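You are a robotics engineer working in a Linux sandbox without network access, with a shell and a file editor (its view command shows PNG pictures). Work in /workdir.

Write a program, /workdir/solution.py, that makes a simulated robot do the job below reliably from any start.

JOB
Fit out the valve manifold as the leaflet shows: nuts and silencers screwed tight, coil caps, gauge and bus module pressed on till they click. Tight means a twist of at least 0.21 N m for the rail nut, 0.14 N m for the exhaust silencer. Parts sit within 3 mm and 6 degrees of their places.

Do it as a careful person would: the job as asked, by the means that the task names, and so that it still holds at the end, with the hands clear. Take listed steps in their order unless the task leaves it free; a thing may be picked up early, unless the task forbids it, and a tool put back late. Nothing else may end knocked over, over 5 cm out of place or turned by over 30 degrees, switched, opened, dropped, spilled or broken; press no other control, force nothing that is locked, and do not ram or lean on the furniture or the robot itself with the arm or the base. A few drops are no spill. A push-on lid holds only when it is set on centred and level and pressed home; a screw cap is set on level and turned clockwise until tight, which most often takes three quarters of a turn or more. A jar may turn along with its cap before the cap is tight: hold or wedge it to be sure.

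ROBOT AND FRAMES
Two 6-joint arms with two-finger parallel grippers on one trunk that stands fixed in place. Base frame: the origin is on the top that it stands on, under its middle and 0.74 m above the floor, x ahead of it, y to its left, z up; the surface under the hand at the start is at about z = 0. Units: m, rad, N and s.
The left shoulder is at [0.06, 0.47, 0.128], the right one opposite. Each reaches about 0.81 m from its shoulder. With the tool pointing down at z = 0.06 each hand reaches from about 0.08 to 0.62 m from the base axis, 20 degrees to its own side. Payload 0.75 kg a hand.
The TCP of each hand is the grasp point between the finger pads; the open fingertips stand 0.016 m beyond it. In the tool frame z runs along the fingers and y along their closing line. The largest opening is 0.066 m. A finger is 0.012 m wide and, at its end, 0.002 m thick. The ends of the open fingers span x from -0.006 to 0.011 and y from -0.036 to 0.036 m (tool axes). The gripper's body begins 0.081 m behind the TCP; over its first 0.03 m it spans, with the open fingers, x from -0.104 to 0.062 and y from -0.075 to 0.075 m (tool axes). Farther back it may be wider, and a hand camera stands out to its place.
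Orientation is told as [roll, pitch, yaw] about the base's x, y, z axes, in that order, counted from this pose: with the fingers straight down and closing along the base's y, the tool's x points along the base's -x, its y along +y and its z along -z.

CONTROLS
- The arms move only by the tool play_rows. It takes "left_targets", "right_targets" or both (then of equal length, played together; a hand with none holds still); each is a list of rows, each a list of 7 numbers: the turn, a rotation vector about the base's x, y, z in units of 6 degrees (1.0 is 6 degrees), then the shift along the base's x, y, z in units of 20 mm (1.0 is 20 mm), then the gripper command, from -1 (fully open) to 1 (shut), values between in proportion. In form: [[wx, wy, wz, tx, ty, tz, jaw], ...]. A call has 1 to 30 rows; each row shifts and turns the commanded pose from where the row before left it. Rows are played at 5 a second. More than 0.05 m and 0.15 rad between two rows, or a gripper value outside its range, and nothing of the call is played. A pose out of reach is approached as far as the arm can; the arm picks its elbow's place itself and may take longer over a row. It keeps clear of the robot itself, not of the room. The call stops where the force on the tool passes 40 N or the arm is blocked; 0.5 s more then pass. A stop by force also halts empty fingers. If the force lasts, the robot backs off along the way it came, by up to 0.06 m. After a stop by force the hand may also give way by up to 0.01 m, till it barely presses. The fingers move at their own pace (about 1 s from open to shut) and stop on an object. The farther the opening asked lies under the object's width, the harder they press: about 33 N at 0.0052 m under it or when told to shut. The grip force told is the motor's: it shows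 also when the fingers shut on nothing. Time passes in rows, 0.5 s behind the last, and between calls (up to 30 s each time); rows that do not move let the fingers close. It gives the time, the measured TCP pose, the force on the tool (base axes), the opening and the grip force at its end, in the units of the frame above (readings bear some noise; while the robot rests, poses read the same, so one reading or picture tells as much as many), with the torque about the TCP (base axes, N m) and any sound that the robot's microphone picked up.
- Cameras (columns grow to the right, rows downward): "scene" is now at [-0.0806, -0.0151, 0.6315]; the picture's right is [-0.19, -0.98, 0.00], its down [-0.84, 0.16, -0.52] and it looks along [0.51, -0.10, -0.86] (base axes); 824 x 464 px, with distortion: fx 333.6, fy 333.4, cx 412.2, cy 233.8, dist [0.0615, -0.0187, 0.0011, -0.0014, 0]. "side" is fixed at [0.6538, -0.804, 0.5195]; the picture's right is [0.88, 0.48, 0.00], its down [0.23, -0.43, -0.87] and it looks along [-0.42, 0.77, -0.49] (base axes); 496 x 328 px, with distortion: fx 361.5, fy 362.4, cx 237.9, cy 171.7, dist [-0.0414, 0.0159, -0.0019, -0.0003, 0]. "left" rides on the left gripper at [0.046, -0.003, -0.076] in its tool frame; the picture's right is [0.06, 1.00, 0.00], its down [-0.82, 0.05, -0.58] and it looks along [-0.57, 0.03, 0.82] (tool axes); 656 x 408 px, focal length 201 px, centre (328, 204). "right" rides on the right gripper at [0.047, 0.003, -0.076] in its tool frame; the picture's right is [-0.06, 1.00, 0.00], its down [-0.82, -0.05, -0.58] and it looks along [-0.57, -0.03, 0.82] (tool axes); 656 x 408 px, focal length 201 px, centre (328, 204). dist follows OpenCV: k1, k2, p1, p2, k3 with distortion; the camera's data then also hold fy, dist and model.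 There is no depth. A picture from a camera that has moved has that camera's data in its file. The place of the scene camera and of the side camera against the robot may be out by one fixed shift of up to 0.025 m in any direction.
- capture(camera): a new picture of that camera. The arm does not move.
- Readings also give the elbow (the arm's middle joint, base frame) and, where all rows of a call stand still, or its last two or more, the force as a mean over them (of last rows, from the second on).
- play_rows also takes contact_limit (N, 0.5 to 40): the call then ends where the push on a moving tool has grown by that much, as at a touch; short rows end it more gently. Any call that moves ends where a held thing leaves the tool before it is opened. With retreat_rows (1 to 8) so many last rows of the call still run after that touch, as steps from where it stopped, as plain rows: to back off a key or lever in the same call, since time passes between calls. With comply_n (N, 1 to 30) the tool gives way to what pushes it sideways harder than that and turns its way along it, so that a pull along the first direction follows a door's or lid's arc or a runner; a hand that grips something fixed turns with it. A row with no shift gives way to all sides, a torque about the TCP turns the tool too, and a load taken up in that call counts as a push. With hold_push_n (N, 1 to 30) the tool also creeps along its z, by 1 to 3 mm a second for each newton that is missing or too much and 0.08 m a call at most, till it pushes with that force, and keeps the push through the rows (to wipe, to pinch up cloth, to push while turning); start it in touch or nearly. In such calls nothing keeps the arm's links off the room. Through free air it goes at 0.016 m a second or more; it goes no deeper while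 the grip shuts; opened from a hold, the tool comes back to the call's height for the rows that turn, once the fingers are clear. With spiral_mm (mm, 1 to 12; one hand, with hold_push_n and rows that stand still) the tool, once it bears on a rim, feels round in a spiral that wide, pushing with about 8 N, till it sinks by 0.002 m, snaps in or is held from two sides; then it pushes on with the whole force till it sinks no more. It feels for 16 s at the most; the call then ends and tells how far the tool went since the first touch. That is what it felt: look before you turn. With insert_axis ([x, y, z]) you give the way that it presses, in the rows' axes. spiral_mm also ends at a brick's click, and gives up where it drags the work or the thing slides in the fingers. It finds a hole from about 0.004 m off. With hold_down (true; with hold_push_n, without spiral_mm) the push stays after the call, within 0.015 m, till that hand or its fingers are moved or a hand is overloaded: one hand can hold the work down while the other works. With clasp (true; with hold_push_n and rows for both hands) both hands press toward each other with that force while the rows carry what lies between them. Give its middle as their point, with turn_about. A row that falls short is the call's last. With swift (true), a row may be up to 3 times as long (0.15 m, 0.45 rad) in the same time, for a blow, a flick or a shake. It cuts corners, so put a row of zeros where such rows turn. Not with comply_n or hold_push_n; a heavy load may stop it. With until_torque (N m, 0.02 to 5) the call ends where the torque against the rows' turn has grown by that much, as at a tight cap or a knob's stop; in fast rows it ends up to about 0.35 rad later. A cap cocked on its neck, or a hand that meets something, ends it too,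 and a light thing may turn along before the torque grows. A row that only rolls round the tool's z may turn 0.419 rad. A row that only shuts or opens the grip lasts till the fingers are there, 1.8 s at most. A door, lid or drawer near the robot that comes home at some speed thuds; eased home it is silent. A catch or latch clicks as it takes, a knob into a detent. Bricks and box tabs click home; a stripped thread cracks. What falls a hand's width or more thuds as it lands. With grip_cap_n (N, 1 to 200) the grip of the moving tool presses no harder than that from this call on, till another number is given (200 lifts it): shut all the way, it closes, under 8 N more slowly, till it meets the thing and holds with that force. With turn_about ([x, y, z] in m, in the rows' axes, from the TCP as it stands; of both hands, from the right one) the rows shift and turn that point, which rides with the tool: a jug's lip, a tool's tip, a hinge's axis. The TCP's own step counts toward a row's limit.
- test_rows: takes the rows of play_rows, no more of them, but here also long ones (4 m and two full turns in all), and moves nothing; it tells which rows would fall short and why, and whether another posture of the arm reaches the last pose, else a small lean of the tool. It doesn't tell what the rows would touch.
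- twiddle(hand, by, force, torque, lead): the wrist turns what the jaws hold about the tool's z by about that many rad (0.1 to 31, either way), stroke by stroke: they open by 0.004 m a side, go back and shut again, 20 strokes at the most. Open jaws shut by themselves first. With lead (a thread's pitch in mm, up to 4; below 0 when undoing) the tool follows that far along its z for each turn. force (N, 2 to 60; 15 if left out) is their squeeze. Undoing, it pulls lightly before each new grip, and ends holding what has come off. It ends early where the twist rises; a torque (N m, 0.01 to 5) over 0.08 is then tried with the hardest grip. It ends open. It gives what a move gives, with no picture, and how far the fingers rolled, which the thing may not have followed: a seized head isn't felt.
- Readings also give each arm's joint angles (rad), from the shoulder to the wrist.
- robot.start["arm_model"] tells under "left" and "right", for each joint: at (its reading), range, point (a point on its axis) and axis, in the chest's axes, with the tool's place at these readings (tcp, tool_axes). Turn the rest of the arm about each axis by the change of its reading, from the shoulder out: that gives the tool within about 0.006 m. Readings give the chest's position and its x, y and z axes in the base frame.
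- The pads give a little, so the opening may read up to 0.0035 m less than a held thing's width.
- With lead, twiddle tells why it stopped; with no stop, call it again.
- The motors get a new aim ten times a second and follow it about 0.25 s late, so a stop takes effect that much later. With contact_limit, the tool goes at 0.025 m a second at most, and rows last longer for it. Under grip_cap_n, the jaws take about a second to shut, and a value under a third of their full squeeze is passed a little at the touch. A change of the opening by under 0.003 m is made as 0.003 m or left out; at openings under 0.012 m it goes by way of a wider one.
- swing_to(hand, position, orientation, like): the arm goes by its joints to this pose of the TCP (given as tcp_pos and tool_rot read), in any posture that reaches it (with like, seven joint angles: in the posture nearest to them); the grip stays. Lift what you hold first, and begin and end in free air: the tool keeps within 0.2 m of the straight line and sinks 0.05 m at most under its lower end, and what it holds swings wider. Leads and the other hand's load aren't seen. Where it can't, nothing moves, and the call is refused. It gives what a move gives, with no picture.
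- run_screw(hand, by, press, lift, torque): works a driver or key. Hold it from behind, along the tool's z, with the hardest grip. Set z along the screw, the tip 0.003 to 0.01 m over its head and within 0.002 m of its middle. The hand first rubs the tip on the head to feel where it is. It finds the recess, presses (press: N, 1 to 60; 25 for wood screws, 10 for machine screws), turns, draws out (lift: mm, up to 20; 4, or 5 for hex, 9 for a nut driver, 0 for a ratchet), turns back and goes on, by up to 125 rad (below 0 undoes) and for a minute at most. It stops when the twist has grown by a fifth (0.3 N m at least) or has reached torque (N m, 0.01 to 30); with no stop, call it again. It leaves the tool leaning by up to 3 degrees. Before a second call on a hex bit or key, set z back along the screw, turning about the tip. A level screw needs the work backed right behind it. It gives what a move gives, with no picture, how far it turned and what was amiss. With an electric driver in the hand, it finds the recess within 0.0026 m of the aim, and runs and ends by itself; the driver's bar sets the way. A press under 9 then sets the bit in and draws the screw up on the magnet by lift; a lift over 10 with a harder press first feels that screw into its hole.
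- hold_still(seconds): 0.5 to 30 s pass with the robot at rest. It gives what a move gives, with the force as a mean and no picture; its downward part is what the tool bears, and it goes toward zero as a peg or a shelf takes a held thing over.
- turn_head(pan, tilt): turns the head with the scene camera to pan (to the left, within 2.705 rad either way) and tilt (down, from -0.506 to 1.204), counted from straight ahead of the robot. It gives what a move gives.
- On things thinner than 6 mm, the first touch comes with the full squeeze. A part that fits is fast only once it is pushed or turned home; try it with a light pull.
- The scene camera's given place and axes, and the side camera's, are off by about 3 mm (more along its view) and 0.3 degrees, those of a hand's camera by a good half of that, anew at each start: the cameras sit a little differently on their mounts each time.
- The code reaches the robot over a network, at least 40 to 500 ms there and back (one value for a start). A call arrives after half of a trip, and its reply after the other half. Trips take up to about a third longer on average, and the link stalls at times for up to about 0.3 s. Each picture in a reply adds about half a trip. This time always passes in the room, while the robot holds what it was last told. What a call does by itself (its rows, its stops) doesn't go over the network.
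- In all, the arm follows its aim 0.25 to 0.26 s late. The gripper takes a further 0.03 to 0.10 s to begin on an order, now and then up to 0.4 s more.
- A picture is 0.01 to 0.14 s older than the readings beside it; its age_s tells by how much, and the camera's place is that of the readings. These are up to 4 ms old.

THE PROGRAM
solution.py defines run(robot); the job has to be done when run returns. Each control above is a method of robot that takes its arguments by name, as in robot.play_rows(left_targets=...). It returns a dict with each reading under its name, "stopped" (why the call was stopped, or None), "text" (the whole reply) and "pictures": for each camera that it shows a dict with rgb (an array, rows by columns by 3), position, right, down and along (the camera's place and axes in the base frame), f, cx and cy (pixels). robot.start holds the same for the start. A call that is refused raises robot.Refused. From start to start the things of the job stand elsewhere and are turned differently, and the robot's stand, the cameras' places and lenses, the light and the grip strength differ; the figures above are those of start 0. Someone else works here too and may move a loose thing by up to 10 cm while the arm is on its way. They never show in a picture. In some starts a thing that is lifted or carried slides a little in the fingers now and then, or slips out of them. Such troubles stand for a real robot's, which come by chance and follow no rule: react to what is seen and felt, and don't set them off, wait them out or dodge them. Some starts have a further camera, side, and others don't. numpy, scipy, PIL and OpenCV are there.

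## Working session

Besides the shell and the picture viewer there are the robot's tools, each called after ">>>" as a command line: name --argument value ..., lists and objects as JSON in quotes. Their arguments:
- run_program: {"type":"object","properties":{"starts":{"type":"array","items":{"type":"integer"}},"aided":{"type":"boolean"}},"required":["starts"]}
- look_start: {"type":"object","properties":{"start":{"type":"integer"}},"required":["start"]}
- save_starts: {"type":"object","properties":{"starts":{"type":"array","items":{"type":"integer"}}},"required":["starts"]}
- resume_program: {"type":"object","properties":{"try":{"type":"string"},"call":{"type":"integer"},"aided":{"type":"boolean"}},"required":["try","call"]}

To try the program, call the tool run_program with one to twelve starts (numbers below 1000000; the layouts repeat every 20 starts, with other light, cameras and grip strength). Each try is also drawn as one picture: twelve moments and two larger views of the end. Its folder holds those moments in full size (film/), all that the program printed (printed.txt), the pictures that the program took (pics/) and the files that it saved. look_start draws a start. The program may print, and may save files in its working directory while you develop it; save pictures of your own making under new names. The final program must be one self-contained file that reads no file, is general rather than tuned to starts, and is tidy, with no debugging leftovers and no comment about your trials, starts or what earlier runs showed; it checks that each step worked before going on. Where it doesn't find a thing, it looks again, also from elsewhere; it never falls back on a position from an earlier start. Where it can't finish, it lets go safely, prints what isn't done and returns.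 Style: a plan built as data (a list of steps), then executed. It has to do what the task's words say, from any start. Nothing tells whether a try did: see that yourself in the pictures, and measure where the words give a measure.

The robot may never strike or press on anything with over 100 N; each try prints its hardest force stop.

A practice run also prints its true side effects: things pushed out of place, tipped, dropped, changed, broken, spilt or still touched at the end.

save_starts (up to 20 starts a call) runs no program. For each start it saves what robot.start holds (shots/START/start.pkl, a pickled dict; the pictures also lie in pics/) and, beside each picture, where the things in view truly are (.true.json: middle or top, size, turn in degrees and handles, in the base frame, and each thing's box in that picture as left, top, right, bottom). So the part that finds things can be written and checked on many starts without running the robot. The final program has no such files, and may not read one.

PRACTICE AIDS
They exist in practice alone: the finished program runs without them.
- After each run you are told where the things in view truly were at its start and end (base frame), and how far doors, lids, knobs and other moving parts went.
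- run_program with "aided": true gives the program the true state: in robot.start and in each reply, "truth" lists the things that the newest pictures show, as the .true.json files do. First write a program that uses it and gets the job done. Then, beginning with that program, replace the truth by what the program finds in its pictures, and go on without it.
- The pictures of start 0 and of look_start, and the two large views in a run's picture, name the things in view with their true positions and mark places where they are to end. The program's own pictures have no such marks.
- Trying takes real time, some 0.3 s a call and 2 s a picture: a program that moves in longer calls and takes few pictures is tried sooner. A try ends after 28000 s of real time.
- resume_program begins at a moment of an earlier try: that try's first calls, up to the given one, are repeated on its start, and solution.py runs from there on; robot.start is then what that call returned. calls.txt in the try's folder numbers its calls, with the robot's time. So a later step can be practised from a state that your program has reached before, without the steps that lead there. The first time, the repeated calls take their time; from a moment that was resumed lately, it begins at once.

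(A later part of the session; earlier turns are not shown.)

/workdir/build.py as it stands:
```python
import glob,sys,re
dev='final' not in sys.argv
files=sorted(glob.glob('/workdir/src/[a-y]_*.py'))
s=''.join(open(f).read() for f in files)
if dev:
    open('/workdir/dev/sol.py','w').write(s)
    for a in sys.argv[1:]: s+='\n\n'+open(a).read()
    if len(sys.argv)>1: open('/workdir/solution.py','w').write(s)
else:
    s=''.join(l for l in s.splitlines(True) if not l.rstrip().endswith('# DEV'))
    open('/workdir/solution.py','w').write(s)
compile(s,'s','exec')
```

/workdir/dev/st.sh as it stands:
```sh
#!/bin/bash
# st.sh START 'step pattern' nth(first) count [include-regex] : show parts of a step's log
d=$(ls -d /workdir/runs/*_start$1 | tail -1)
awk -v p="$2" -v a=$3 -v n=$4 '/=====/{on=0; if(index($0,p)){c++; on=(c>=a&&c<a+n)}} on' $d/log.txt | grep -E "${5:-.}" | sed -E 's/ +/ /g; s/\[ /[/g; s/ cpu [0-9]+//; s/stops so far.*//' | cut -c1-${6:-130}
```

```bash
cd /workdir && for s in 137 157; do echo "== $s"; dev/st.sh $s 'press on gauge' 1 3 'choose|TROUBLE|lowered|confirm|pick miss|passes|snap' 100 | uniq -c -w 12; done; echo == 149; dev/st.sh 149 'press on gauge' 1 3 'choose|TROUBLE|lowered|confirm|pick miss|passes|snap|gauge|pic [0-9]|load sup' 130 | uniq -w 12 | awk '/pic [0-9]/{p=$2; next} {print p, $0}'
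```

```text
== 137
     37  passes False [134.5 -351.4 36.6]
      1  passes True [135.2 -348.2 39.8]
     20  passes False [137.3 -350.9 39.8]
      1  passes True [135.2 -348.2 39.8]
      8  passes False [135.7 -350. 40.1]
      2  passes True [130.9 -348. 40.1]
      1  choose right cost 2.2 the rack [134.5 -356.2 -0.7] slant 30
      4  passes True [137.3 -353.4 75. ]
      1  pick miss [-0. 0.2 -0.1] cost 1.8
      1  lowered gauge True r[0.1 -0. 0.1] t[-0.3 -0. 1.9] None
      1  choose right cost 0.3 the gauge port [348.3 -404.8 5.8] slant 0
      1  pick miss [-0.7 -0.5 -0.3] cost 0.2
      1  lowered gauge True r[0. 0.2 -0. ] t[-0.6 0.5 0.2] None
      1 166.9 r n2 [325.8 -26.9 53.4] F [8. 13. 18.] Mz -0.05 op 40.2/32 heard: snap
      1  confirm the gauge port True r[0. 0. 0.] t[0. 0. 0.]
== 157
     39  passes False [135.5 -351.3 37.2]
      1  passes True [136.2 -348.1 40.3]
     20  passes False [137.4 -351.1 40.7]
      1  passes True [136.2 -348.1 40.3]
      9  passes False [137. -351.8 41. ]
      2  passes True [131.9 -347.9 40.7]
      1  choose right cost 2.0 the rack [135.4 -356.1 -0.1] slant 15
      2  passes True [136.5 -354.3 75.6]
      1  pick miss [-0.6 -0.6 -0.7] cost 1.8
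      1  lowered gauge True r[0.3 0.1 0. ] t[0.1 0.1 1.5] None
      1  choose right cost 0.3 the gauge port [349.2 -404.8 6.2] slant 0
      1  pick miss [-0.1 0. -0.3] cost 0.2
      1  lowered gauge True r[0.2 0.1 -0. ] t[-0.6 -0.1 0.6] None
      1 154.2 r n2 [324.6 -25.7 54.7] F [8. 12. 26.] Mz -0.02 op 40.0/34 heard: snap
      1  confirm the gauge port True r[0. 0. 0.] t[0. 0. 0.]
== 149
 ===== press on gauge (the gauge port)
  passes False [148. -334.8 35.1]
  passes True [140.7 -323.8 33.7]
  choose right cost 4.8 the rack [142.4 -328.4 -0. ] slant 15
  passes True [143.7 -326.8 75.7]
12  check gauge 0.27 d=0.14 [139.5 -287.3 22.4] moved [-2.8 41. 22.4] lean 96
12  found gauge 0.88 [202. -399.8 38.6] lean 178
12 TROUBLE the gauge is not where it was
12 ===== press on gauge (the gauge port)
12  passes True [203.3 -395.1 15.6]
12  passes False [202.7 -399. 15.5]
12  passes True [203.4 -391.9 18.8]
12  passes False [202. -399.8 15.5]
12  passes True [205.2 -394.5 18.9]
12  passes False [199. -390.5 18.7]
12  passes True [205. -399.2 18.8]
12  passes False [203.4 -401.3 18.7]
12  passes True [204.2 -400.6 18.8]
12  passes False [198.4 -390.6 18.7]
12  passes True [205.2 -389.9 21.7]
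12  passes False [204.4 -403.5 16.9]
12  passes True [206. -402. 16.9]
12  passes False [201.7 -401.8 14.2]
12  passes True [200.3 -388.2 16.9]
12  passes False [197.4 -391.3 14.2]
12  passes True [207.2 -400.2 17. ]
12  passes False [202.4 -404.6 16.8]
12  passes True [202.5 -388.6 17. ]
12  passes False [196.9 -385.3 19.2]
12  passes True [199.9 -385. 19.2]
12  passes False [205.6 -406.5 19.2]
12  passes True [207.9 -398.1 17. ]
12  passes False [194.1 -390.1 16.8]
12  passes True [210.8 -399.2 19.4]
12  passes False [194.1 -386.3 19.1]
12  passes True [205.7 -386.8 19.4]
12  passes False [202.9 -407.7 19.1]
12  passes True [208. -388.7 19.4]
12  passes False [199. -392.6 15.5]
12  passes True [200.1 -392.6 15.5]
12  passes False [199. -390.5 18.7]
12  passes True [203.4 -391.9 18.8]
12  passes False [197.4 -390.8 18.7]
12  passes True [207.8 -399.6 21.7]
12  passes False [198.7 -387.8 21.6]
12  passes True [206.7 -391.6 21.7]
12  passes False [196.5 -388.2 21.5]
12  passes True [206.2 -390.9 21.7]
12  passes False [203.2 -404.7 21.5]
12  passes True [208.3 -396. 21.7]
12  passes False [206. -405.9 19.7]
12  passes True [208.1 -403.9 19.8]
12  passes False [201.4 -397.4 16.3]
12  passes True [202.3 -394.5 20. ]
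12  passes False [201.7 -393.9 19.9]
12  passes True [202.7 -395.2 20. ]
12  passes False [200.9 -393.4 19.9]
12  passes True [201.5 -393.8 19.9]
12  passes False [201.4 -397.4 16.3]
12  passes True [203. -396.1 20. ]
12  passes False [203. -397. 19.9]
12  passes True [202.8 -395.4 20. ]
12  passes False [200.9 -393.4 19.9]
12  passes True [202.2 -394.4 20. ]
12  passes False [202.8 -397.9 19.9]
12  passes True [203. -396.3 20. ]
12  choose right cost 9.0 the table [202. -399.8 38.6] slant 28
12  passes True [208. -397.3 75. ]
13  check gauge 0.98 d=0.14 [202.6 -398.9 41.5] moved [0.5 0.9 2.9] lean 179
13  passes True [204. -395.8 18.5]
14  check gauge 0.98 d=0.14 [202.8 -399.4 41.2] moved [0.2 -0.5 -0.2] lean 179
14  passes True [204.3 -396.3 18.3]
14  pick miss [-1.8 -1.1 -0.9] cost 4.4
14  load sup 0.20>1.00 ext 73 change [-0.1 -10.2 -0.1] [7.5 0.3 4.9]
15  load sup 0.98>0.98 ext 62 change [0.1 3.3 0. ] [-1.5 0.1 -0.2]
16  load sup 0.88>0.88 ext 60 change [0. 2. -0.] [-0.8 0. -0.3]
18  locate gauge 0.90 r[-1.7 -0.2 -0.1] t[0.1 -0.8 0.7] None
18  choose right cost 10.2 the gauge port [439.4 -398.7 23.6] slant 30
19  check gauge 0.93 d=0.14 [439.3 -397.4 24. ] moved [-0.1 1.3 0.4] lean 91
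19  pick miss [-0.4 -0.6 -1.7] cost 9.2
19  load sup 0.45>0.65 ext 104 change [-1.8 -9.1 1.8] [-2.3 0.1 3.8]
20 TROUBLE the gauge has shifted too far in the fingers
20 ===== press on gauge (the gauge port)
20  load sup 0.66>0.66 ext 119 change [-1.4 -0.7 1.1] [0.6 0.4 -1.1]
21  load sup 0.75>0.75 ext 109 change [-0.1 2.6 0. ] [1.3 -0.1 -0. ]
22  load sup 0.74>0.74 ext 114 change [-0.3 -1.4 0.1] [-0.7 0.2 0.2]
23  load sup 0.71>0.71 ext 113 change [0. 0. -0.] [0. 0. 0.]
24  lowered gauge False r[-0.7 0.3 0.4] t[-0.5 -2.3 16.5] None
24  load sup 0.76>0.76 ext 120 change [-0.5 -1.6 0.4] [-0.8 0.3 0.2]
25  load sup 0.79>0.79 ext 112 change [0.5 2.7 -0.4] [1.3 -0.4 -0.2]
26  load sup 0.73>0.73 ext 117 change [-0.4 -1.9 0.4] [-1. 0.4 0.3]
27  load sup 0.41>0.91 ext 113 change [0.1 10.8 -0.1] [2.7 0.2 1.3]
28  lowered gauge False r[8. -6.4 -0.8] t[0.4 -0.9 12.2] None
28  load sup 0.29>0.93 ext 109 change [1.4 1.7 -1.9] [-0.1 -0.6 -1.6]
29  lowered gauge False r[10.6 -5.3 2.9] t[3.2 3.6 4.6] None
29  load sup 0.95>0.95 ext 128 change [0.3 0.1 -0.5] [-0.1 -0.4 0.2]
30  load sup 0.95>0.95 ext 128 change [0. -0. -0.1] [0.2 -0.3 -0.4]
31  load sup 0.94>0.94 ext 128 change [-0.1 0.1 0.1] [0.2 0.1 -0.2]
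32  load sup 0.93>0.93 ext 127 change [-0. -0. -0.] [0. -0. -0.]
33  lowered gauge False r[-0.7 0.3 0.5] t[0.6 -2.3 11.1] None
33  load sup 0.53>0.94 ext 127 change [0.6 -3.9 -0.8] [-2. -0.1 1.7]
34  lowered gauge False r[-3.6 2.4 -0.2] t[2.7 2.3 6.3] None
34  load sup 0.97>0.97 ext 125 change [-0.1 -0.3 0. ] [-1. 0.5 1.5]
35  load sup 0.99>0.99 ext 128 change [-0. -0.1 -0. ] [-0.1 0.2 0.3]
36  load sup 0.96>0.96 ext 129 change [0. -0.1 -0. ] [0.1 0.3 -0.2]
37  load sup 0.95>0.95 ext 129 change [0. 0. -0.] [0. -0. -0.]
38  lowered gauge False r[-0.7 0.2 0.2] t[-0.2 -1.7 10.9] None
38  load sup 0.98>0.98 ext 127 change [-0. 0. 0.1] [-0.3 -0.1 0.5]
39  load sup 0.98>0.98 ext 128 change [-0. 0. 0.] [0. -0. -0.]
40  load sup 0.96>0.96 ext 130 change [0.1 -0.1 -0.1] [0.3 0.1 -0.6]
41  load sup 0.96>0.96 ext 129 change [-0. -0. 0.] [-0. 0. 0.]
42  lowered gauge False r[-0.4 0.6 0.3] t[-0.2 -1.4 11. ] None
42  load sup 0.76>0.95 ext 128 change [-0. -1.5 0. ] [-1. -0.1 1.2]
43  lowered gauge True r[-1.3 1.7 -0.1] t[2.3 -0.2 2.5] None
44  locate gauge 0.85 r[-0.1 -3.6 85.8] t[-0.2 0.6 -0.8] None
45  locate gauge 0.02 r[-0. 0.1 49. ] t[0.2 -0.3 -0.3] None
45  choose right cost 3.5 the gauge port [394.5 -127.3 5.3] slant 29
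46  check gauge 0.87 d=0.13 [394.6 -127.2 5.7] moved [0.1 0.1 0.4] lean 1
46  pick miss [-0.5 -0.7 -1.5] cost 3.5
46  load sup 1.00>1.00 ext 153 change [-0.3 -0.4 0.1] [-1.6 0.4 -0.6]
47  load sup 1.00>1.00 ext 155 change [-0.1 -0.1 -0. ] [-0.1 0. -0.1]
48  load sup 1.00>1.00 ext 155 change [-0.1 -0.1 -0. ] [0. 0.1 0. ]
49  load sup 0.71>0.99 ext 150 change [0.1 2.2 -0. ] [0.8 0. -0.6]
50  lowered gauge False r[-0.7 -1.4 -0.3] t[-0.4 -0. 7. ] None
50  load sup 1.00>1.00 ext 151 change [0.1 0.2 -0. ] [0.1 -0.1 0. ]
51  load sup 1.00>1.00 ext 150 change [0.1 -0.1 0. ] [-0. -0.1 -0.1]
52  load sup 0.99>0.99 ext 149 change [-0.1 0.1 0.1] [0.1 0.1 0. ]
53  load sup 0.97>0.97 ext 148 change [0. -0. -0.] [-0. 0. 0.]
54  lowered gauge True r[0. -0. 0.3] t[0.2 0.2 0. ] None
54 357.4 r n2 [369.7 116. 50. ] F [0. 2. 12.] Mz -0.04 op 40.0/30 heard: snap
54  confirm the gauge port True r[0. 0. 0.] t[0. 0. 0.]
```

```bash
cd /workdir && cat dev/lint.py; python build.py final && python dev/lint.py; awk 'length>100 && !/# DEV$/ {print FILENAME":"FNR": "$0}' src/[a-y]_*.py | sed 's/src\///'
```

```text
import ast,sys,builtins,dis,types,numpy as np,cv2,itertools,collections
f=sys.argv[1] if len(sys.argv)>1 else '/workdir/solution.py'
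src=open(f).read();tree=ast.parse(src);code=compile(src,f,'exec')
def walk(c):
    yield c
    for k in c.co_consts:
        if isinstance(k,types.CodeType): yield from walk(k)
defined={i.argval for i in dis.get_instructions(code) if i.opname in('STORE_NAME','STORE_GLOBAL')}
used=set()
for c in walk(code):
    loc={i.argval for i in dis.get_instructions(c) if i.opname=='STORE_NAME'}
    for i in dis.get_instructions(c):
        if i.opname in('LOAD_GLOBAL','LOAD_NAME'):
            used.add(i.argval)
            if i.argval not in defined|loc and not hasattr(builtins,i.argval) and not i.argval.startswith('__'): print('undefined',i.argval,c.co_name)
print('unused globals',sorted(defined-used-{'run','__doc__'}))
attrs={n.attr for n in ast.walk(tree) if isinstance(n,ast.Attribute) and isinstance(n.ctx,ast.Load)}
own={n.attr for n in ast.walk(tree) if isinstance(n,ast.Attribute) and isinstance(n.ctx,ast.Store)}
for c in ast.walk(tree):
    if isinstance(c,ast.ClassDef):
        for b in c.body:
            if isinstance(b,ast.FunctionDef): own.add(b.name)
            elif isinstance(b,(ast.Assign,ast.AnnAssign)): own|={n.id for n in ast.walk(b) if isinstance(n,ast.Name) and isinstance(n.ctx,ast.Store)}
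lib=set().union(*[dir(x) for x in(np,np.ndarray,np.linalg,cv2,itertools,list,dict,set,str)])
print('unknown attrs',sorted(attrs-own-lib));print('unused attrs',sorted(a for a in own-attrs if not a.startswith('__')))
print('long lines',[(k+1,len(l)) for k,l in enumerate(src.splitlines()) if len(l)>100 and not l.endswith('DEV')][:60])
unused globals []
unknown attrs ['Refused', 'capture', 'equations', 'neighbors', 'play_rows', 'simplices', 'start', 'swing_to', 'test_rows']
unused attrs []
long lines [(275, 101), (350, 101), (351, 101), (432, 101), (824, 104), (933, 101), (1205, 101), (1223, 101), (1324, 101), (1347, 106), (1383, 102), (1561, 102), (1595, 103), (1633, 103), (1844, 101), (1866, 102), (1916, 103), (1933, 101), (1949, 101), (1994, 107), (1996, 101), (2055, 102), (2081, 109), (2295, 101), (2307, 102), (2415, 103)]
c_shapes.py:22:         solids += [block(both(9.2, x), both(24.65, y), above(0, 0.4), "black", cut=1.2, spacing=2.5),
c_shapes.py:97:     points += [(x, y, -81, 0, 10) for x in np.linspace(-104, 62, 8) for y in np.linspace(-75, 75, 7)]
c_shapes.py:98:     points += [(x, y, z, 0, 10) for z in (-115, -160) for x in (-104, -20, 70) for y in (-75, 0, 75)]
c_shapes.py:179:                       drum(10.6, (21, 45), "brass", top=9.57), drum(9.55, (45, 47), "brass", top=8)),
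e_arm.py:25:     """The joint angles for a tool pose, or for an array of them; too far a pose gets a straight arm."""
e_arm.py:135:             *heights, here = (forward(self.shoulder, q + step)[2, 3] for step in 1e-4 * np.eye(7, 6))
f_search.py:52:     points = np.stack([places.real * MM, places.imag * MM, np.full(places.shape, shape.high[2])], -1)
f_search.py:70:         shades_on_top(picture, GAUGE.shape, T, np.multiply.outer(np.exp(1j * angles), lines + aside))
f_search.py:171:         bars = [(np.abs(across * np.cos(a) - along * np.sin(a)) < 3) & (np.hypot(along, across) < 54)
f_search.py:194:         steps = [pose(rot_z(angle * DEG)) for angle in range(0, 360 // (1 if fallen else kind.folds), 15)]
f_search.py:230:         return np.mean([scan(picture, shape, [T], others, reach, step)[0][0] for picture in pictures])
g_bench.py:169:         picture.pose[:3, 3] += self.manifold[:3, 3] - picture.on_level(middle, self.manifold[2, 3])[0]
g_bench.py:204:         if self.may_be_propped(picture, part.kind, part.pose) and clearance(shape, T, others) < 6 * MM:
g_bench.py:243:             if distance < within and all(norm(spot[:2, 3] - p[:2]) > kind.shape.radius for p in taken):
i_handling.py:9:     # Views of the manifold for the calibration: (mm along it, distance, roll, tilt out, tilt aside).
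i_handling.py:31:         self.bench.leaflet = inverse(self.bench.manifold) @ find_leaflet(picture, self.bench.manifold)
i_handling.py:81:             return min(min(hand_gap(T, arm.jaw, placed), gap_to(apply(T, load), placed)) for T in path)
i_handling.py:98:         options.sort(key=lambda o: o[0].strain(o[1]) + abs(o[2]) / 30 + 0.1 * norm(o[1] - o[0].tool))
i_handling.py:114:         self.bench.survey(self.bench.overview(self.robot.capture(camera=camera)["pictures"][camera]))
i_handling.py:160:             return not (in_the_way and planner.part.middle[2] > DECK * MM), grasp.cost if grasp else np.inf
i_handling.py:162:         for planner in sorted((Planner(bench, part) for part in bench.loose(seat.kind)), key=effort):
i_handling.py:223:         """Has the other hand look at an end of the rail; the hand that holds it sees neither well."""
i_handling.py:252:             if arm.strain(at(seat.entry)) > 1.5 or hand_gap(at(0), arm.opening, bench.obstacles()) < -3 * MM:
j_fitting.py:143:             arm.follow([raised(arm.tool, -0.5 * MM)], free=False, push=3 * (height > seat.rest - MM))
j_fitting.py:155:             turn = min((height - MM) / lead, (seat.rest - 1.3 * MM) / lead - part.turned, self.STROKE)
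k_plan.py:72:     print("Not done: " + "; ".join(map(describe, undone)) if undone else "The manifold is fitted out.")
```

```bash
cd /workdir && sed -n 1,32p src/a_geometry.py; sed -n '1,39p;130,260p' src/c_shapes.py
```

```text
"""Fits out the valve manifold as its leaflet shows.

The arms' readings are too coarse for the fits, so the hand cameras guide every grasp and every
insertion: models of the manifold and the parts are matched to the edges in each picture.
PLAN, at the end, lists the steps; run() carries them out and checks each before the next.
"""
import os; os.environ["OMP_NUM_THREADS"] = os.environ["OPENBLAS_NUM_THREADS"] = "1"  # DEV
import itertools
from collections import Counter
from dataclasses import dataclass, replace
from functools import cached_property

import cv2
import numpy as np
from scipy.spatial import ConvexHull

cv2.setNumThreads(1)

# ------------------------------------------------------------------------------------ geometry

MM = 1e-3
DEG = np.pi / 180
UP = np.array([0.0, 0.0, 1.0])
DOWNWARD = np.diag([-1.0, 1.0, -1.0])
norm = np.linalg.norm


def unit(v):
    return v / np.maximum(norm(v, axis=-1, keepdims=True), 1e-12)


def rot(vector):


# -------------------------------------------------------------------------------------- shapes

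# The manifold's frame: x runs from station 1 to station 6, y to the back, z up from the table.
STATIONS = [(34 * k - 85, -24) for k in range(6)]
STUDS = [(-122, -37), (122, -37)]
PORTS = [(-22, 38), (45, 38), (110, 38)]
CONNECTOR = (-100, 38)
RACK_HOLES = [(227.3, 61.5), (287.2, 61.5), (355, 61.5)]
DECK, RACK_TOP = 28, 14


def manifold_shape():
    def above(low, high):
        return DECK + low, DECK + high

    solids = [block(both(145), (-72, 74), (8, DECK), "metal", spacing=4),
              block(both(163.3), (-72, 74), (0, 8), "slate", cut=3, tracked=0),
              block(both(16.8, CONNECTOR[0]), both(6.8, CONNECTOR[1]), above(0, 7.7), "black")]
    for x, y in STATIONS:
        solids += [block(both(9.2, x), both(24.65, y), above(0, 0.4), "black", cut=1.2, spacing=2.5),
                   block(both(2.5, x), both(15, y), above(0, 5), "metal", tracked=0),
                   block(both(6, x), (-83, -72), (12, 24), "brass", tracked=0)]
    for at in STUDS:
        solids += [drum(6, above(0, 31.5), "metal", at, sides=6, tracked=0),
                   drum(4, above(31.5, 58), "metal", at, sides=8, tracked=0)]
    solids += [drum(5.3, above(0, 0.05), "black", at, sides=16) for at in PORTS]
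    return Shape(*solids)


def leaflet_shape():
    """The leaflet on its stand, with its two darkest pictures; the origin is mid lower edge."""
    def slab(outline, colour, depths):
        corners = np.array([(*xy, depth) for xy in outline for depth in depths])
        return Solid(corners @ rot_x(60 * DEG).T, colour, spacing=6)

    return Shape(slab(itertools.product(both(211), (0, 302)), "white", (-3, 0)),
                 slab(itertools.product((58, 197), (15, 81)), "slate", (0, 0.2)),
    def rests(self):
        """The poses in which it can lie on a level top, upright first."""
        return [self.level(rot_x(a * DEG) @ rot_y(b * DEG)) for a, b in ((0, 0), *self.falls)]

    @cached_property
    def attitudes(self):
        """Poses, turned every way, in which it touches a level top."""
        step = np.pi / 8
        return [self.level(rot_z(yaw) @ rot_y(tilt) @ rot_z(spin))
                for tilt in np.arange(9) * step
                for yaw in np.linspace(0, 2 * np.pi, max(round(16 * np.sin(tilt)), 1), False)
                for spin in np.arange(max(16 // self.folds, 1)) * step]

    def twins(self, T):
        return np.array([T @ pose(rot_z(2 * np.pi * k / self.folds)) for k in range(self.folds)])


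ROUND = 24
ANY_FACE = ((0, 90), (0, -90), (90, 0), (-90, 0), (0, 180))


def valve_kind(colour, count):
    shape = Shape(block(both(10), (-26, 4), (0, 33.8), colour),
                  block(both(10), (4, 26), (0, 8.8), colour),
                  block(both(10), (4, 25.9), (8.8, 29.9), "white"),
                  block(both(4.2), both(4.2, 15), (29.9, 38), "brass"))
    grips = [((0, 0, 21), "x", 20, 0), ((0, -13, 21), "x", 20, 0.3), ((0, 13, 20), "x", 20, 0.4),
             ((0, 0, 19), "y", 52, 0.8)]
    return Kind(f"{colour} valve", count, colour, shape, 1, grips, ANY_FACE)


BLUE_VALVE, GREEN_VALVE = valve_kind("blue", 3), valve_kind("green", 2)
PLATE = Kind("blanking plate", 1, "red",
             Shape(block(both(10), both(26), (0, 8.8), "red"),
                   block(both(9.9), (-24, -2.5), (8.8, 34), "red")),
             1, [((0, -11, 21), "x", 20, 0), ((0, -13, 23), "y", 21.5, 0.8)], ANY_FACE)
RAIL = Kind("clamp rail", 1, "steel",
            Shape(block(both(134), both(8.9), (0, 11.8), "steel", cut=1.2, spacing=3),
                  *(drum(4.6, (11.8, 11.85), "black", (x, 0), sides=12) for x in both(122))),
            2, [((x, 0, 10.5), "y", 18, abs(x) / 50) for x in (0, -25, 25, -50, 50)], ((90, 0),))
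RAIL_ENDS = np.outer(both(134), [MM, 0, 0])
NUT = Kind("rail nut", 2, "red",
           Shape(drum(13.9, (5.2, 16), "red"), drum(4.1, (16, 16.05), "maroon", sides=12),
                 drum(8.5, (0.05, 5.2), "red", sides=12, tracked=0),
                 drum(4.1, (0, 0.05), "maroon", sides=12)),
           ROUND, [((0, 0, 11.5), "any", 28, 0)], ((0, 90), (0, 180)))
SILENCER = Kind("exhaust silencer", 2, "brass",
                Shape(drum(4.5, (0, 9), "brass", sides=12, tracked=0),
                      drum(11.7, (9, 21), "brass", sides=12, tracked=0.3),
                      drum(10.6, (21, 45), "brass", top=9.57), drum(9.55, (45, 47), "brass", top=8)),
                ROUND, [((0, 0, 31), "any", 20.5, 0)], ((0, 92), (0, 180)), 9 * MM)
BUS_MODULE = Kind("bus module", 1, "yellow",
                  Shape(block(both(27.05), both(20.2), (0, 36.1), "yellow", cut=1.5),
                        *(solid for x in both(14.55) for solid in (
                            drum(6.2, (36.1, 44.4), "yellow", (x, 0), sides=12, tracked=0),
                            drum(6.2, (44.4, 44.45), "metal", (x, 0), sides=12),
                            drum(4.1, (44.4, 44.55), "black", (x, 0), sides=12)))),
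                  2, [((0, 0, 21), "y", 40, 0), ((0, 0, 21), "x", 54, 0.4)], ANY_FACE[::2])
GAUGE = Kind("gauge", 1, "black",
             Shape(drum(4.5, (0, 10), "brass", sides=12, tracked=0),
                   drum(9.5, (10, 19.8), "brass", sides=12, tracked=0),
                   drum(20.5, (19.8, 37), "black"), drum(18.55, (37, 37.5), "white")),
             ROUND, [((0, 0, 28), "any", 41, 0)], ((0, 51), (0, 90), (0, 180)), 10 * MM)
NEEDLE = 225 * DEG
CAP = Kind("coil cap", 5, "black",
           Shape(block(both(9), both(9), (0, 24.6), "black"),
                 drum(2.9, (24.6, 25.1), "yellow", sides=12)),
           4, [((0, 0, 15), "y", 18, 0), ((3, 0, 15), "y", 18, 2)], ((0, 90), (0, 180)))
KINDS = [BUS_MODULE, BLUE_VALVE, GREEN_VALVE, PLATE, NUT, SILENCER, CAP, RAIL, GAUGE]
```

```bash
cd /workdir && cat src/f_search.py
```

```text
# ------------------------------------------------------------------------------------ searching

NO_TURN = np.eye(3, dtype="f4")[None]
CELL = 2.5 * MM
LEVELS = np.array([0, RACK_TOP, DECK, DECK + 20, DECK + 34, DECK + 48]) * MM


def lookalikes(colour):
    """The colours that may be taken for a colour."""
    if colour in ("metal", "steel", "white"):
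        return "metal", "steel", "white", "slate", "black"
    if colour in ("brass", "yellow"):
        return "brass", "yellow"
    return ("black", "slate") if colour == "black" else (colour,)


def find_manifold(picture):
    """The manifold's pose in a picture of the whole table, or None."""
    poses = [pose(rot_z(-90 * DEG), (x, y, 0))
             for x in np.arange(0.2, 0.5, 0.08) for y in np.arange(-0.24, 0.25, 0.08)]
    rough = scan(picture, MANIFOLD, poses, [], 0.044, 0.004)[:3]
    poses = [T @ pose(rot_z(angle * DEG)) for _, T in rough for angle in range(-6, 7, 2)]
    best = scan(picture, MANIFOLD, poses, [], 0.01, 0.002)[0][1]
    sighting = Sighting(MANIFOLD, best, leeway((0, 0, 2), (10, 10, 0)))
    match(picture, [sighting], leeway(0.3, 6), spans=(3, 2))
    return sighting.pose if sighting.support > 0.6 else None


def find_leaflet(picture, manifold):
    """The pose of the leaflet, which stands behind the manifold."""
    poses = [manifold @ pose(rot_z(angle * DEG), (x, 0.235, 0))
             for x in np.arange(-0.24, 0.25, 0.06) for angle in (-6, -2, 2, 6)]
    best = scan(picture, LEAFLET, poses, [], 0.04, 0.005)[0][1]
    sighting = Sighting(LEAFLET, best, leeway((0, 0, 3), (8, 8, 0)))
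    match(picture, [sighting], spans=(4, 2))
    return sighting.pose


def exposure(picture, shape, T, others, size=1.0):
    """The share of a shape, shrunk to a size, that lies in the picture with nothing before it."""
    points = shape.middle + size * (shape.edges[::4, 0] - shape.middle)
    points = apply(inverse(picture.pose) @ T, points)
    ranges = cast(picture.in_view(others + [(shape, T)]), np.zeros(3), unit(points))
    free = (ranges[3] == len(others)) | (ranges[0] > norm(points, axis=1) - MM)
    return np.mean(free & picture.holds(picture.project(points)) & (points[:, 2] > 0.02))


def shades_on_top(picture, shape, T, places):
    """The brightness at some places, given as complex numbers in mm, on the flat top of a shape."""
    points = np.stack([places.real * MM, places.imag * MM, np.full(places.shape, shape.high[2])], -1)
    return sample(picture.tones, picture.pixels(apply(T, points)))[..., 2]


def ringed(picture, T):
    """How clearly, from 0 to 1, the flat top of a nut at T shows a ring, as its underside would."""
    spokes = np.outer(np.exp(1j * np.arange(0, 360, 10) * DEG), np.linspace(6, 12, 13))
    shade = shades_on_top(picture, NUT.shape, T, spokes)
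    bumps = np.ptp(shade - np.linspace(shade[:, 0], shade[:, -1], shade.shape[1]).T, axis=1)
    eye = apply(inverse(T), picture.pose[:3, 3])
    return np.clip(np.median(bumps) / 0.06 - 1, 0, 1) * (norm(eye) < min(0.26, 1.4 * eye[2]))


def by_needle(picture, T):
    """The pose of a gauge at T with the turn that its needle shows, if that can be seen."""
    angles = np.arange(360) * DEG
    lines = np.linspace(0, 14, 15) + 1j * np.linspace(-1.5, 1.5, 13)[:, None]
    left, middle, right = (
        shades_on_top(picture, GAUGE.shape, T, np.multiply.outer(np.exp(1j * angles), lines + aside))
        for aside in (-2.5j, 0, 2.5j))
    ridge = np.minimum(left, right) - middle
    clearness = (np.sign(ridge) * np.sqrt(np.abs(ridge))).mean(2).max(1)
    eye = apply(inverse(T), picture.pose[:3, 3]) - GAUGE.shape.high * UP
    if clearness.max() < 0.2 or norm(eye) > min(0.3, 6 * eye[2]):
        return T
    return T @ pose(rot_z(angles[clearness.argmax()] - NEEDLE))


def blemish(picture, shape, T, others):
    """The greatest share of one of a shape's colours that isn't there in the picture."""
    corners, count = picture.pixels(apply(T, shape.corners)), 24
    uv = np.stack(np.meshgrid(*np.linspace(corners.min(0), corners.max(0), count).T), -1)
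    _, colour, _, hit = cast(picture.in_view([(shape, T)] + others), np.zeros(3), picture.rays(uv))
    due = ((colour * (hit == 0)).reshape(count, count) * picture.holds(uv)).astype("u1")
    inner = (due > 0) & (cv2.erode(due, None) == cv2.dilate(due, None))
    wrong = picture.likeness(sample(picture.tones, uv), due) < 0.15
    return max(np.bincount(due[inner], wrong[inner], 1) / (np.bincount(due[inner], None, 1) + 30))


def refine(picture, shape, T, others, freedom):
    """Matches one shape to a picture; gives how well it fits, from 0 to 1, and its pose."""
    sighting = Sighting(shape, T, freedom)
    match(picture, [sighting] + [Sighting(*other, trust=0) for other in others], spans=(4, 2))
    gap = np.hypot(1.5, picture.focal[0] * 1.2 * MM / norm(T[:3, 3] - picture.pose[:3, 3]))
    colours, _ = best_turn(picture, [(shape, sighting.pose)] + others, NO_TURN, gap)
    evidence = sighting.extent / (sighting.extent + 1 + 20 * shape.radius)
    score = np.sqrt(colours * sighting.support) * evidence
    score /= 1 + 2.5 * max(blemish(picture, shape, sighting.pose, others) - 0.02, 0)
    if shape is NUT.shape:
        score -= 0.2 * ringed(picture, sighting.pose)
    return score, by_needle(picture, sighting.pose) if shape is GAUGE.shape else sighting.pose


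STANDING, TUMBLED = leeway((0.3, 0.3, 8), (5, 5, 0.4)), leeway((3, 3, 8), (5, 5, 0.8))


def spun(T, shape, angle):
    """A pose turned about the upright through its shape's middle."""
    return nudge(np.r_[UP * angle, 0, 0, 0], apply(T, shape.middle)) @ T


def best_fit(picture, shape, poses, others, reach):
    """The best fit of a shape that lies flat within reach of one of some rough poses."""
    others = picture.behind_or_before(shape, poses[0], others)
    fine = 2.5 * MM / shape.radius
    fits = []
    for _, rough in scan(picture, shape, poses, others, reach, 3 * MM)[:2]:
        nearby = [spun(rough, shape, k * fine) for k in (0, -1, 1)]
        T = scan(picture, shape, nearby, others, 4.5 * MM, 1.5 * MM)[0][1]
        fits.append(refine(picture, shape, T, others, TUMBLED if lean(T) > 0.1 else STANDING))
    return max(fits, key=lambda fit: fit[0])


def clearance(shape, T, others):
    return gap_to(apply(T, np.r_[shape.edges[::5, 0], shape.corners[::3]]), others, enough=0.02)


def free_fit(picture, shape, T, others):
    """The best fit of a shape near a pose, however it may be tilted or raised.

    With so much freedom a middling fit comes about by chance, so it counts for less.
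    """
    for size in np.array([6, 5, 4, 3]) * MM:
        middle, reach = apply(T, shape.middle), (shape.high - shape.low) / 2
        turns = T[:3, :3].T * size / np.sqrt(reach @ reach - reach ** 2)[:, None]
        twists = np.r_[np.c_[turns, np.zeros((3, 3))],
                       [np.r_[0, 0, 0, 2 * size * unit(middle - picture.pose[:3, 3])]]]
        poses = [T] + [nudge(sign * twist, middle) @ T for twist in twists for sign in (-1, 1)]
        T = scan(picture, shape, poses, others, size, size / 2)[0][1]
    for _ in range(2):
        score, T = refine(picture, shape, T, others, leeway(8, 5))
    sunk = -min(clearance(shape, T, others), apply(T, shape.corners)[:, 2].min())
    score -= 20 * max(abs(sunk) - 3 * MM, 0)
    return score - 0.15 * (score < 0.7), T


def patches(picture, kind, manifold, placed):
    """Yields places on the table that show a kind's colour for no known reason, clearest first.

    Each comes as a pose; for the rail it also tells the direction.
    """
    leaflet = [pair for pair in placed if pair[0] is LEAFLET]
    shown = ("black", "white", "metal") if kind is GAUGE else (kind.colour,)
    odd = [(picture.shares[COLOUR[name]] > 0.8) & ~picture.cover(placed, lookalikes(name))
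           for name in shown]
    bare = (picture.shares[COLOUR["table"]] > 0.99) & (kind is GAUGE)
    odd = (np.any(odd, axis=0) & ~bare & ~picture.cover(leaflet)).astype("f4")
    x, y = np.meshgrid(np.arange(-0.64, 0.64, CELL), np.arange(-0.40, 0.38, CELL))
    ground = np.stack([x, y, DECK * MM * ((np.abs(x) < 0.145) & (np.abs(y) < 0.073))], -1)
    seen = apply(inverse(picture.pose) @ manifold, ground * [1, 1, 0] + kind.shape.middle * UP)
    uv = picture.project(seen)
    plan = sample(odd, uv) * picture.holds(uv) * (seen[..., 2] > 0.02)
    size = max(3, round(0.8 * (kind.shape.high - kind.shape.low)[:2].min() / CELL))
    if kind is GAUGE:
        rims = (cv2.blur(plan, (2, 2)) > 0.4).astype("f4")
        plan = np.maximum(plan, 0.7 * cv2.morphologyEx(rims, cv2.MORPH_CLOSE, np.ones((21, 21))))
    if kind is RAIL:
        angles = np.arange(0, 180, 3) * DEG
        along, across = np.meshgrid(*[np.arange(-54, 55)] * 2)
        bars = [(np.abs(across * np.cos(a) - along * np.sin(a)) < 3) & (np.hypot(along, across) < 54)
                for a in angles]
        layers = (cv2.filter2D(plan, -1, bar.astype("f4") / bar.sum()) for bar in bars)
    else:
        angles, layers = [0], [cv2.blur(plan, (size, size)) - 0.8 * cv2.blur(plan, (33, 33))]
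    density, direction = np.zeros_like(plan), np.zeros_like(plan)
    for angle, layer in zip(angles, layers):
        direction[layer > density], density = angle, np.maximum(density, layer)
    density = cv2.GaussianBlur(density, (0, 0), 1.5)
    for _ in range(3 * kind.count + 6):
        row, column = np.unravel_index(density.argmax(), density.shape)
        if density[row, column] < 0.16:
            return
        cv2.circle(density, (int(column), int(row)), 9, 0, -1)
        yield manifold @ pose(rot_z(direction[row, column]), ground[row, column] * [1, 1, 0])


def identify(picture, kind, spot, others, fallen):
    """The best fit of a kind of part at a spot, either upright or fallen over."""
    if kind is RAIL:
        steps = [pose(rot_z(angle * DEG)) @ shift(x)
                 for x in (0, -0.04, 0.04, -0.08, 0.08) for angle in (0, -2.5, 2.5)]
    else:
        steps = [pose(rot_z(angle * DEG)) for angle in range(0, 360 // (1 if fallen else kind.folds), 15)]
    reach = 0.03 if kind is GAUGE else 0.021
    fits = [best_fit(picture, kind.shape, [spot @ step @ rest for step in steps], others, reach)
            for rest in (kind.rests[1:] if fallen else kind.rests[:1])]
    return max(fits, key=lambda fit: fit[0])


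def identify_propped(picture, kind, spot, others):
    """The best fit of a part that shows at a spot, if it lies on or against other things."""
    shape, eye = kind.shape, picture.pose[:3, 3]
    ray = apply(spot, shape.middle * UP) - eye
    others = picture.behind_or_before(shape, spot, others)
    attitudes = kind.attitudes
    if kind is RAIL:
        attitudes = [shift(x) @ kind.level(rot_z(yaw * DEG) @ rot_y(tilt * DEG) @ rest[:3, :3])
                     for x in (-0.06, -0.02, 0.02, 0.06) for yaw in range(-6, 7, 3)
                     for tilt in range(-21, 22, 7) for rest in kind.rests]
    poses = []
    for T, level in itertools.product(attitudes, LEVELS):
        height = level + apply(T, shape.middle)[2]
        T = pose(spot[:3, :3], [*(eye + ray * (height - eye[2]) / ray[2])[:2], level]) @ T
        if abs(clearance(shape, T, others)) < 8 * MM:
            poses.append(T)
    rough = scan(picture, shape, poses, others, 0.016, 4 * MM)[:8]
    fits = [free_fit(picture, shape, T, others) for score, T in rough if score > 0.3]
    return max(fits, key=lambda fit: fit[0], default=(0, spot))


def find_rail_on(manifold, pictures, others):
    """The pose of the rail if it lies along the manifold, or None.

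    There it is grey on grey, so it takes several pictures together to make it out.
    """
    shape = RAIL.shape

    def merit(T, reach=0.0, step=1.5 * MM):
        return np.mean([scan(picture, shape, [T], others, reach, step)[0][0] for picture in pictures])

    def climb(T):
        for size in np.array([3, 3, 2, 2, 1, 1]) * MM:
            T = max((T @ shift(k * size) for k in range(-30, 31, 3)), key=merit)
            for twist in np.diag([1 / 0.04, 1 / 0.1, 1 / 0.1, 1, 1, 1]) * size:
                T = max((T @ nudge(k * twist, shape.middle) for k in (0, -1, 1)), key=merit)
        return T

    poses = [manifold @ pose(rot_z(yaw * DEG), (0, y * MM, level * MM)) @ rest
             for yaw in range(-24, 25, 2) for y in range(-70, 71, 6)
             for level in (DECK + 2, DECK + 37) for rest in RAIL.rests]
    poses = [T for T in poses if abs(clearance(shape, T, others)) < 5 * MM]
    poses.sort(key=lambda T: -merit(T, 2 * MM, 2 * MM))
    best = max(map(climb, poses[:6]), key=merit)
    log('  rail on manifold %.2f' % merit(best))  # DEV
    return best if merit(best) > 0.54 else None
```

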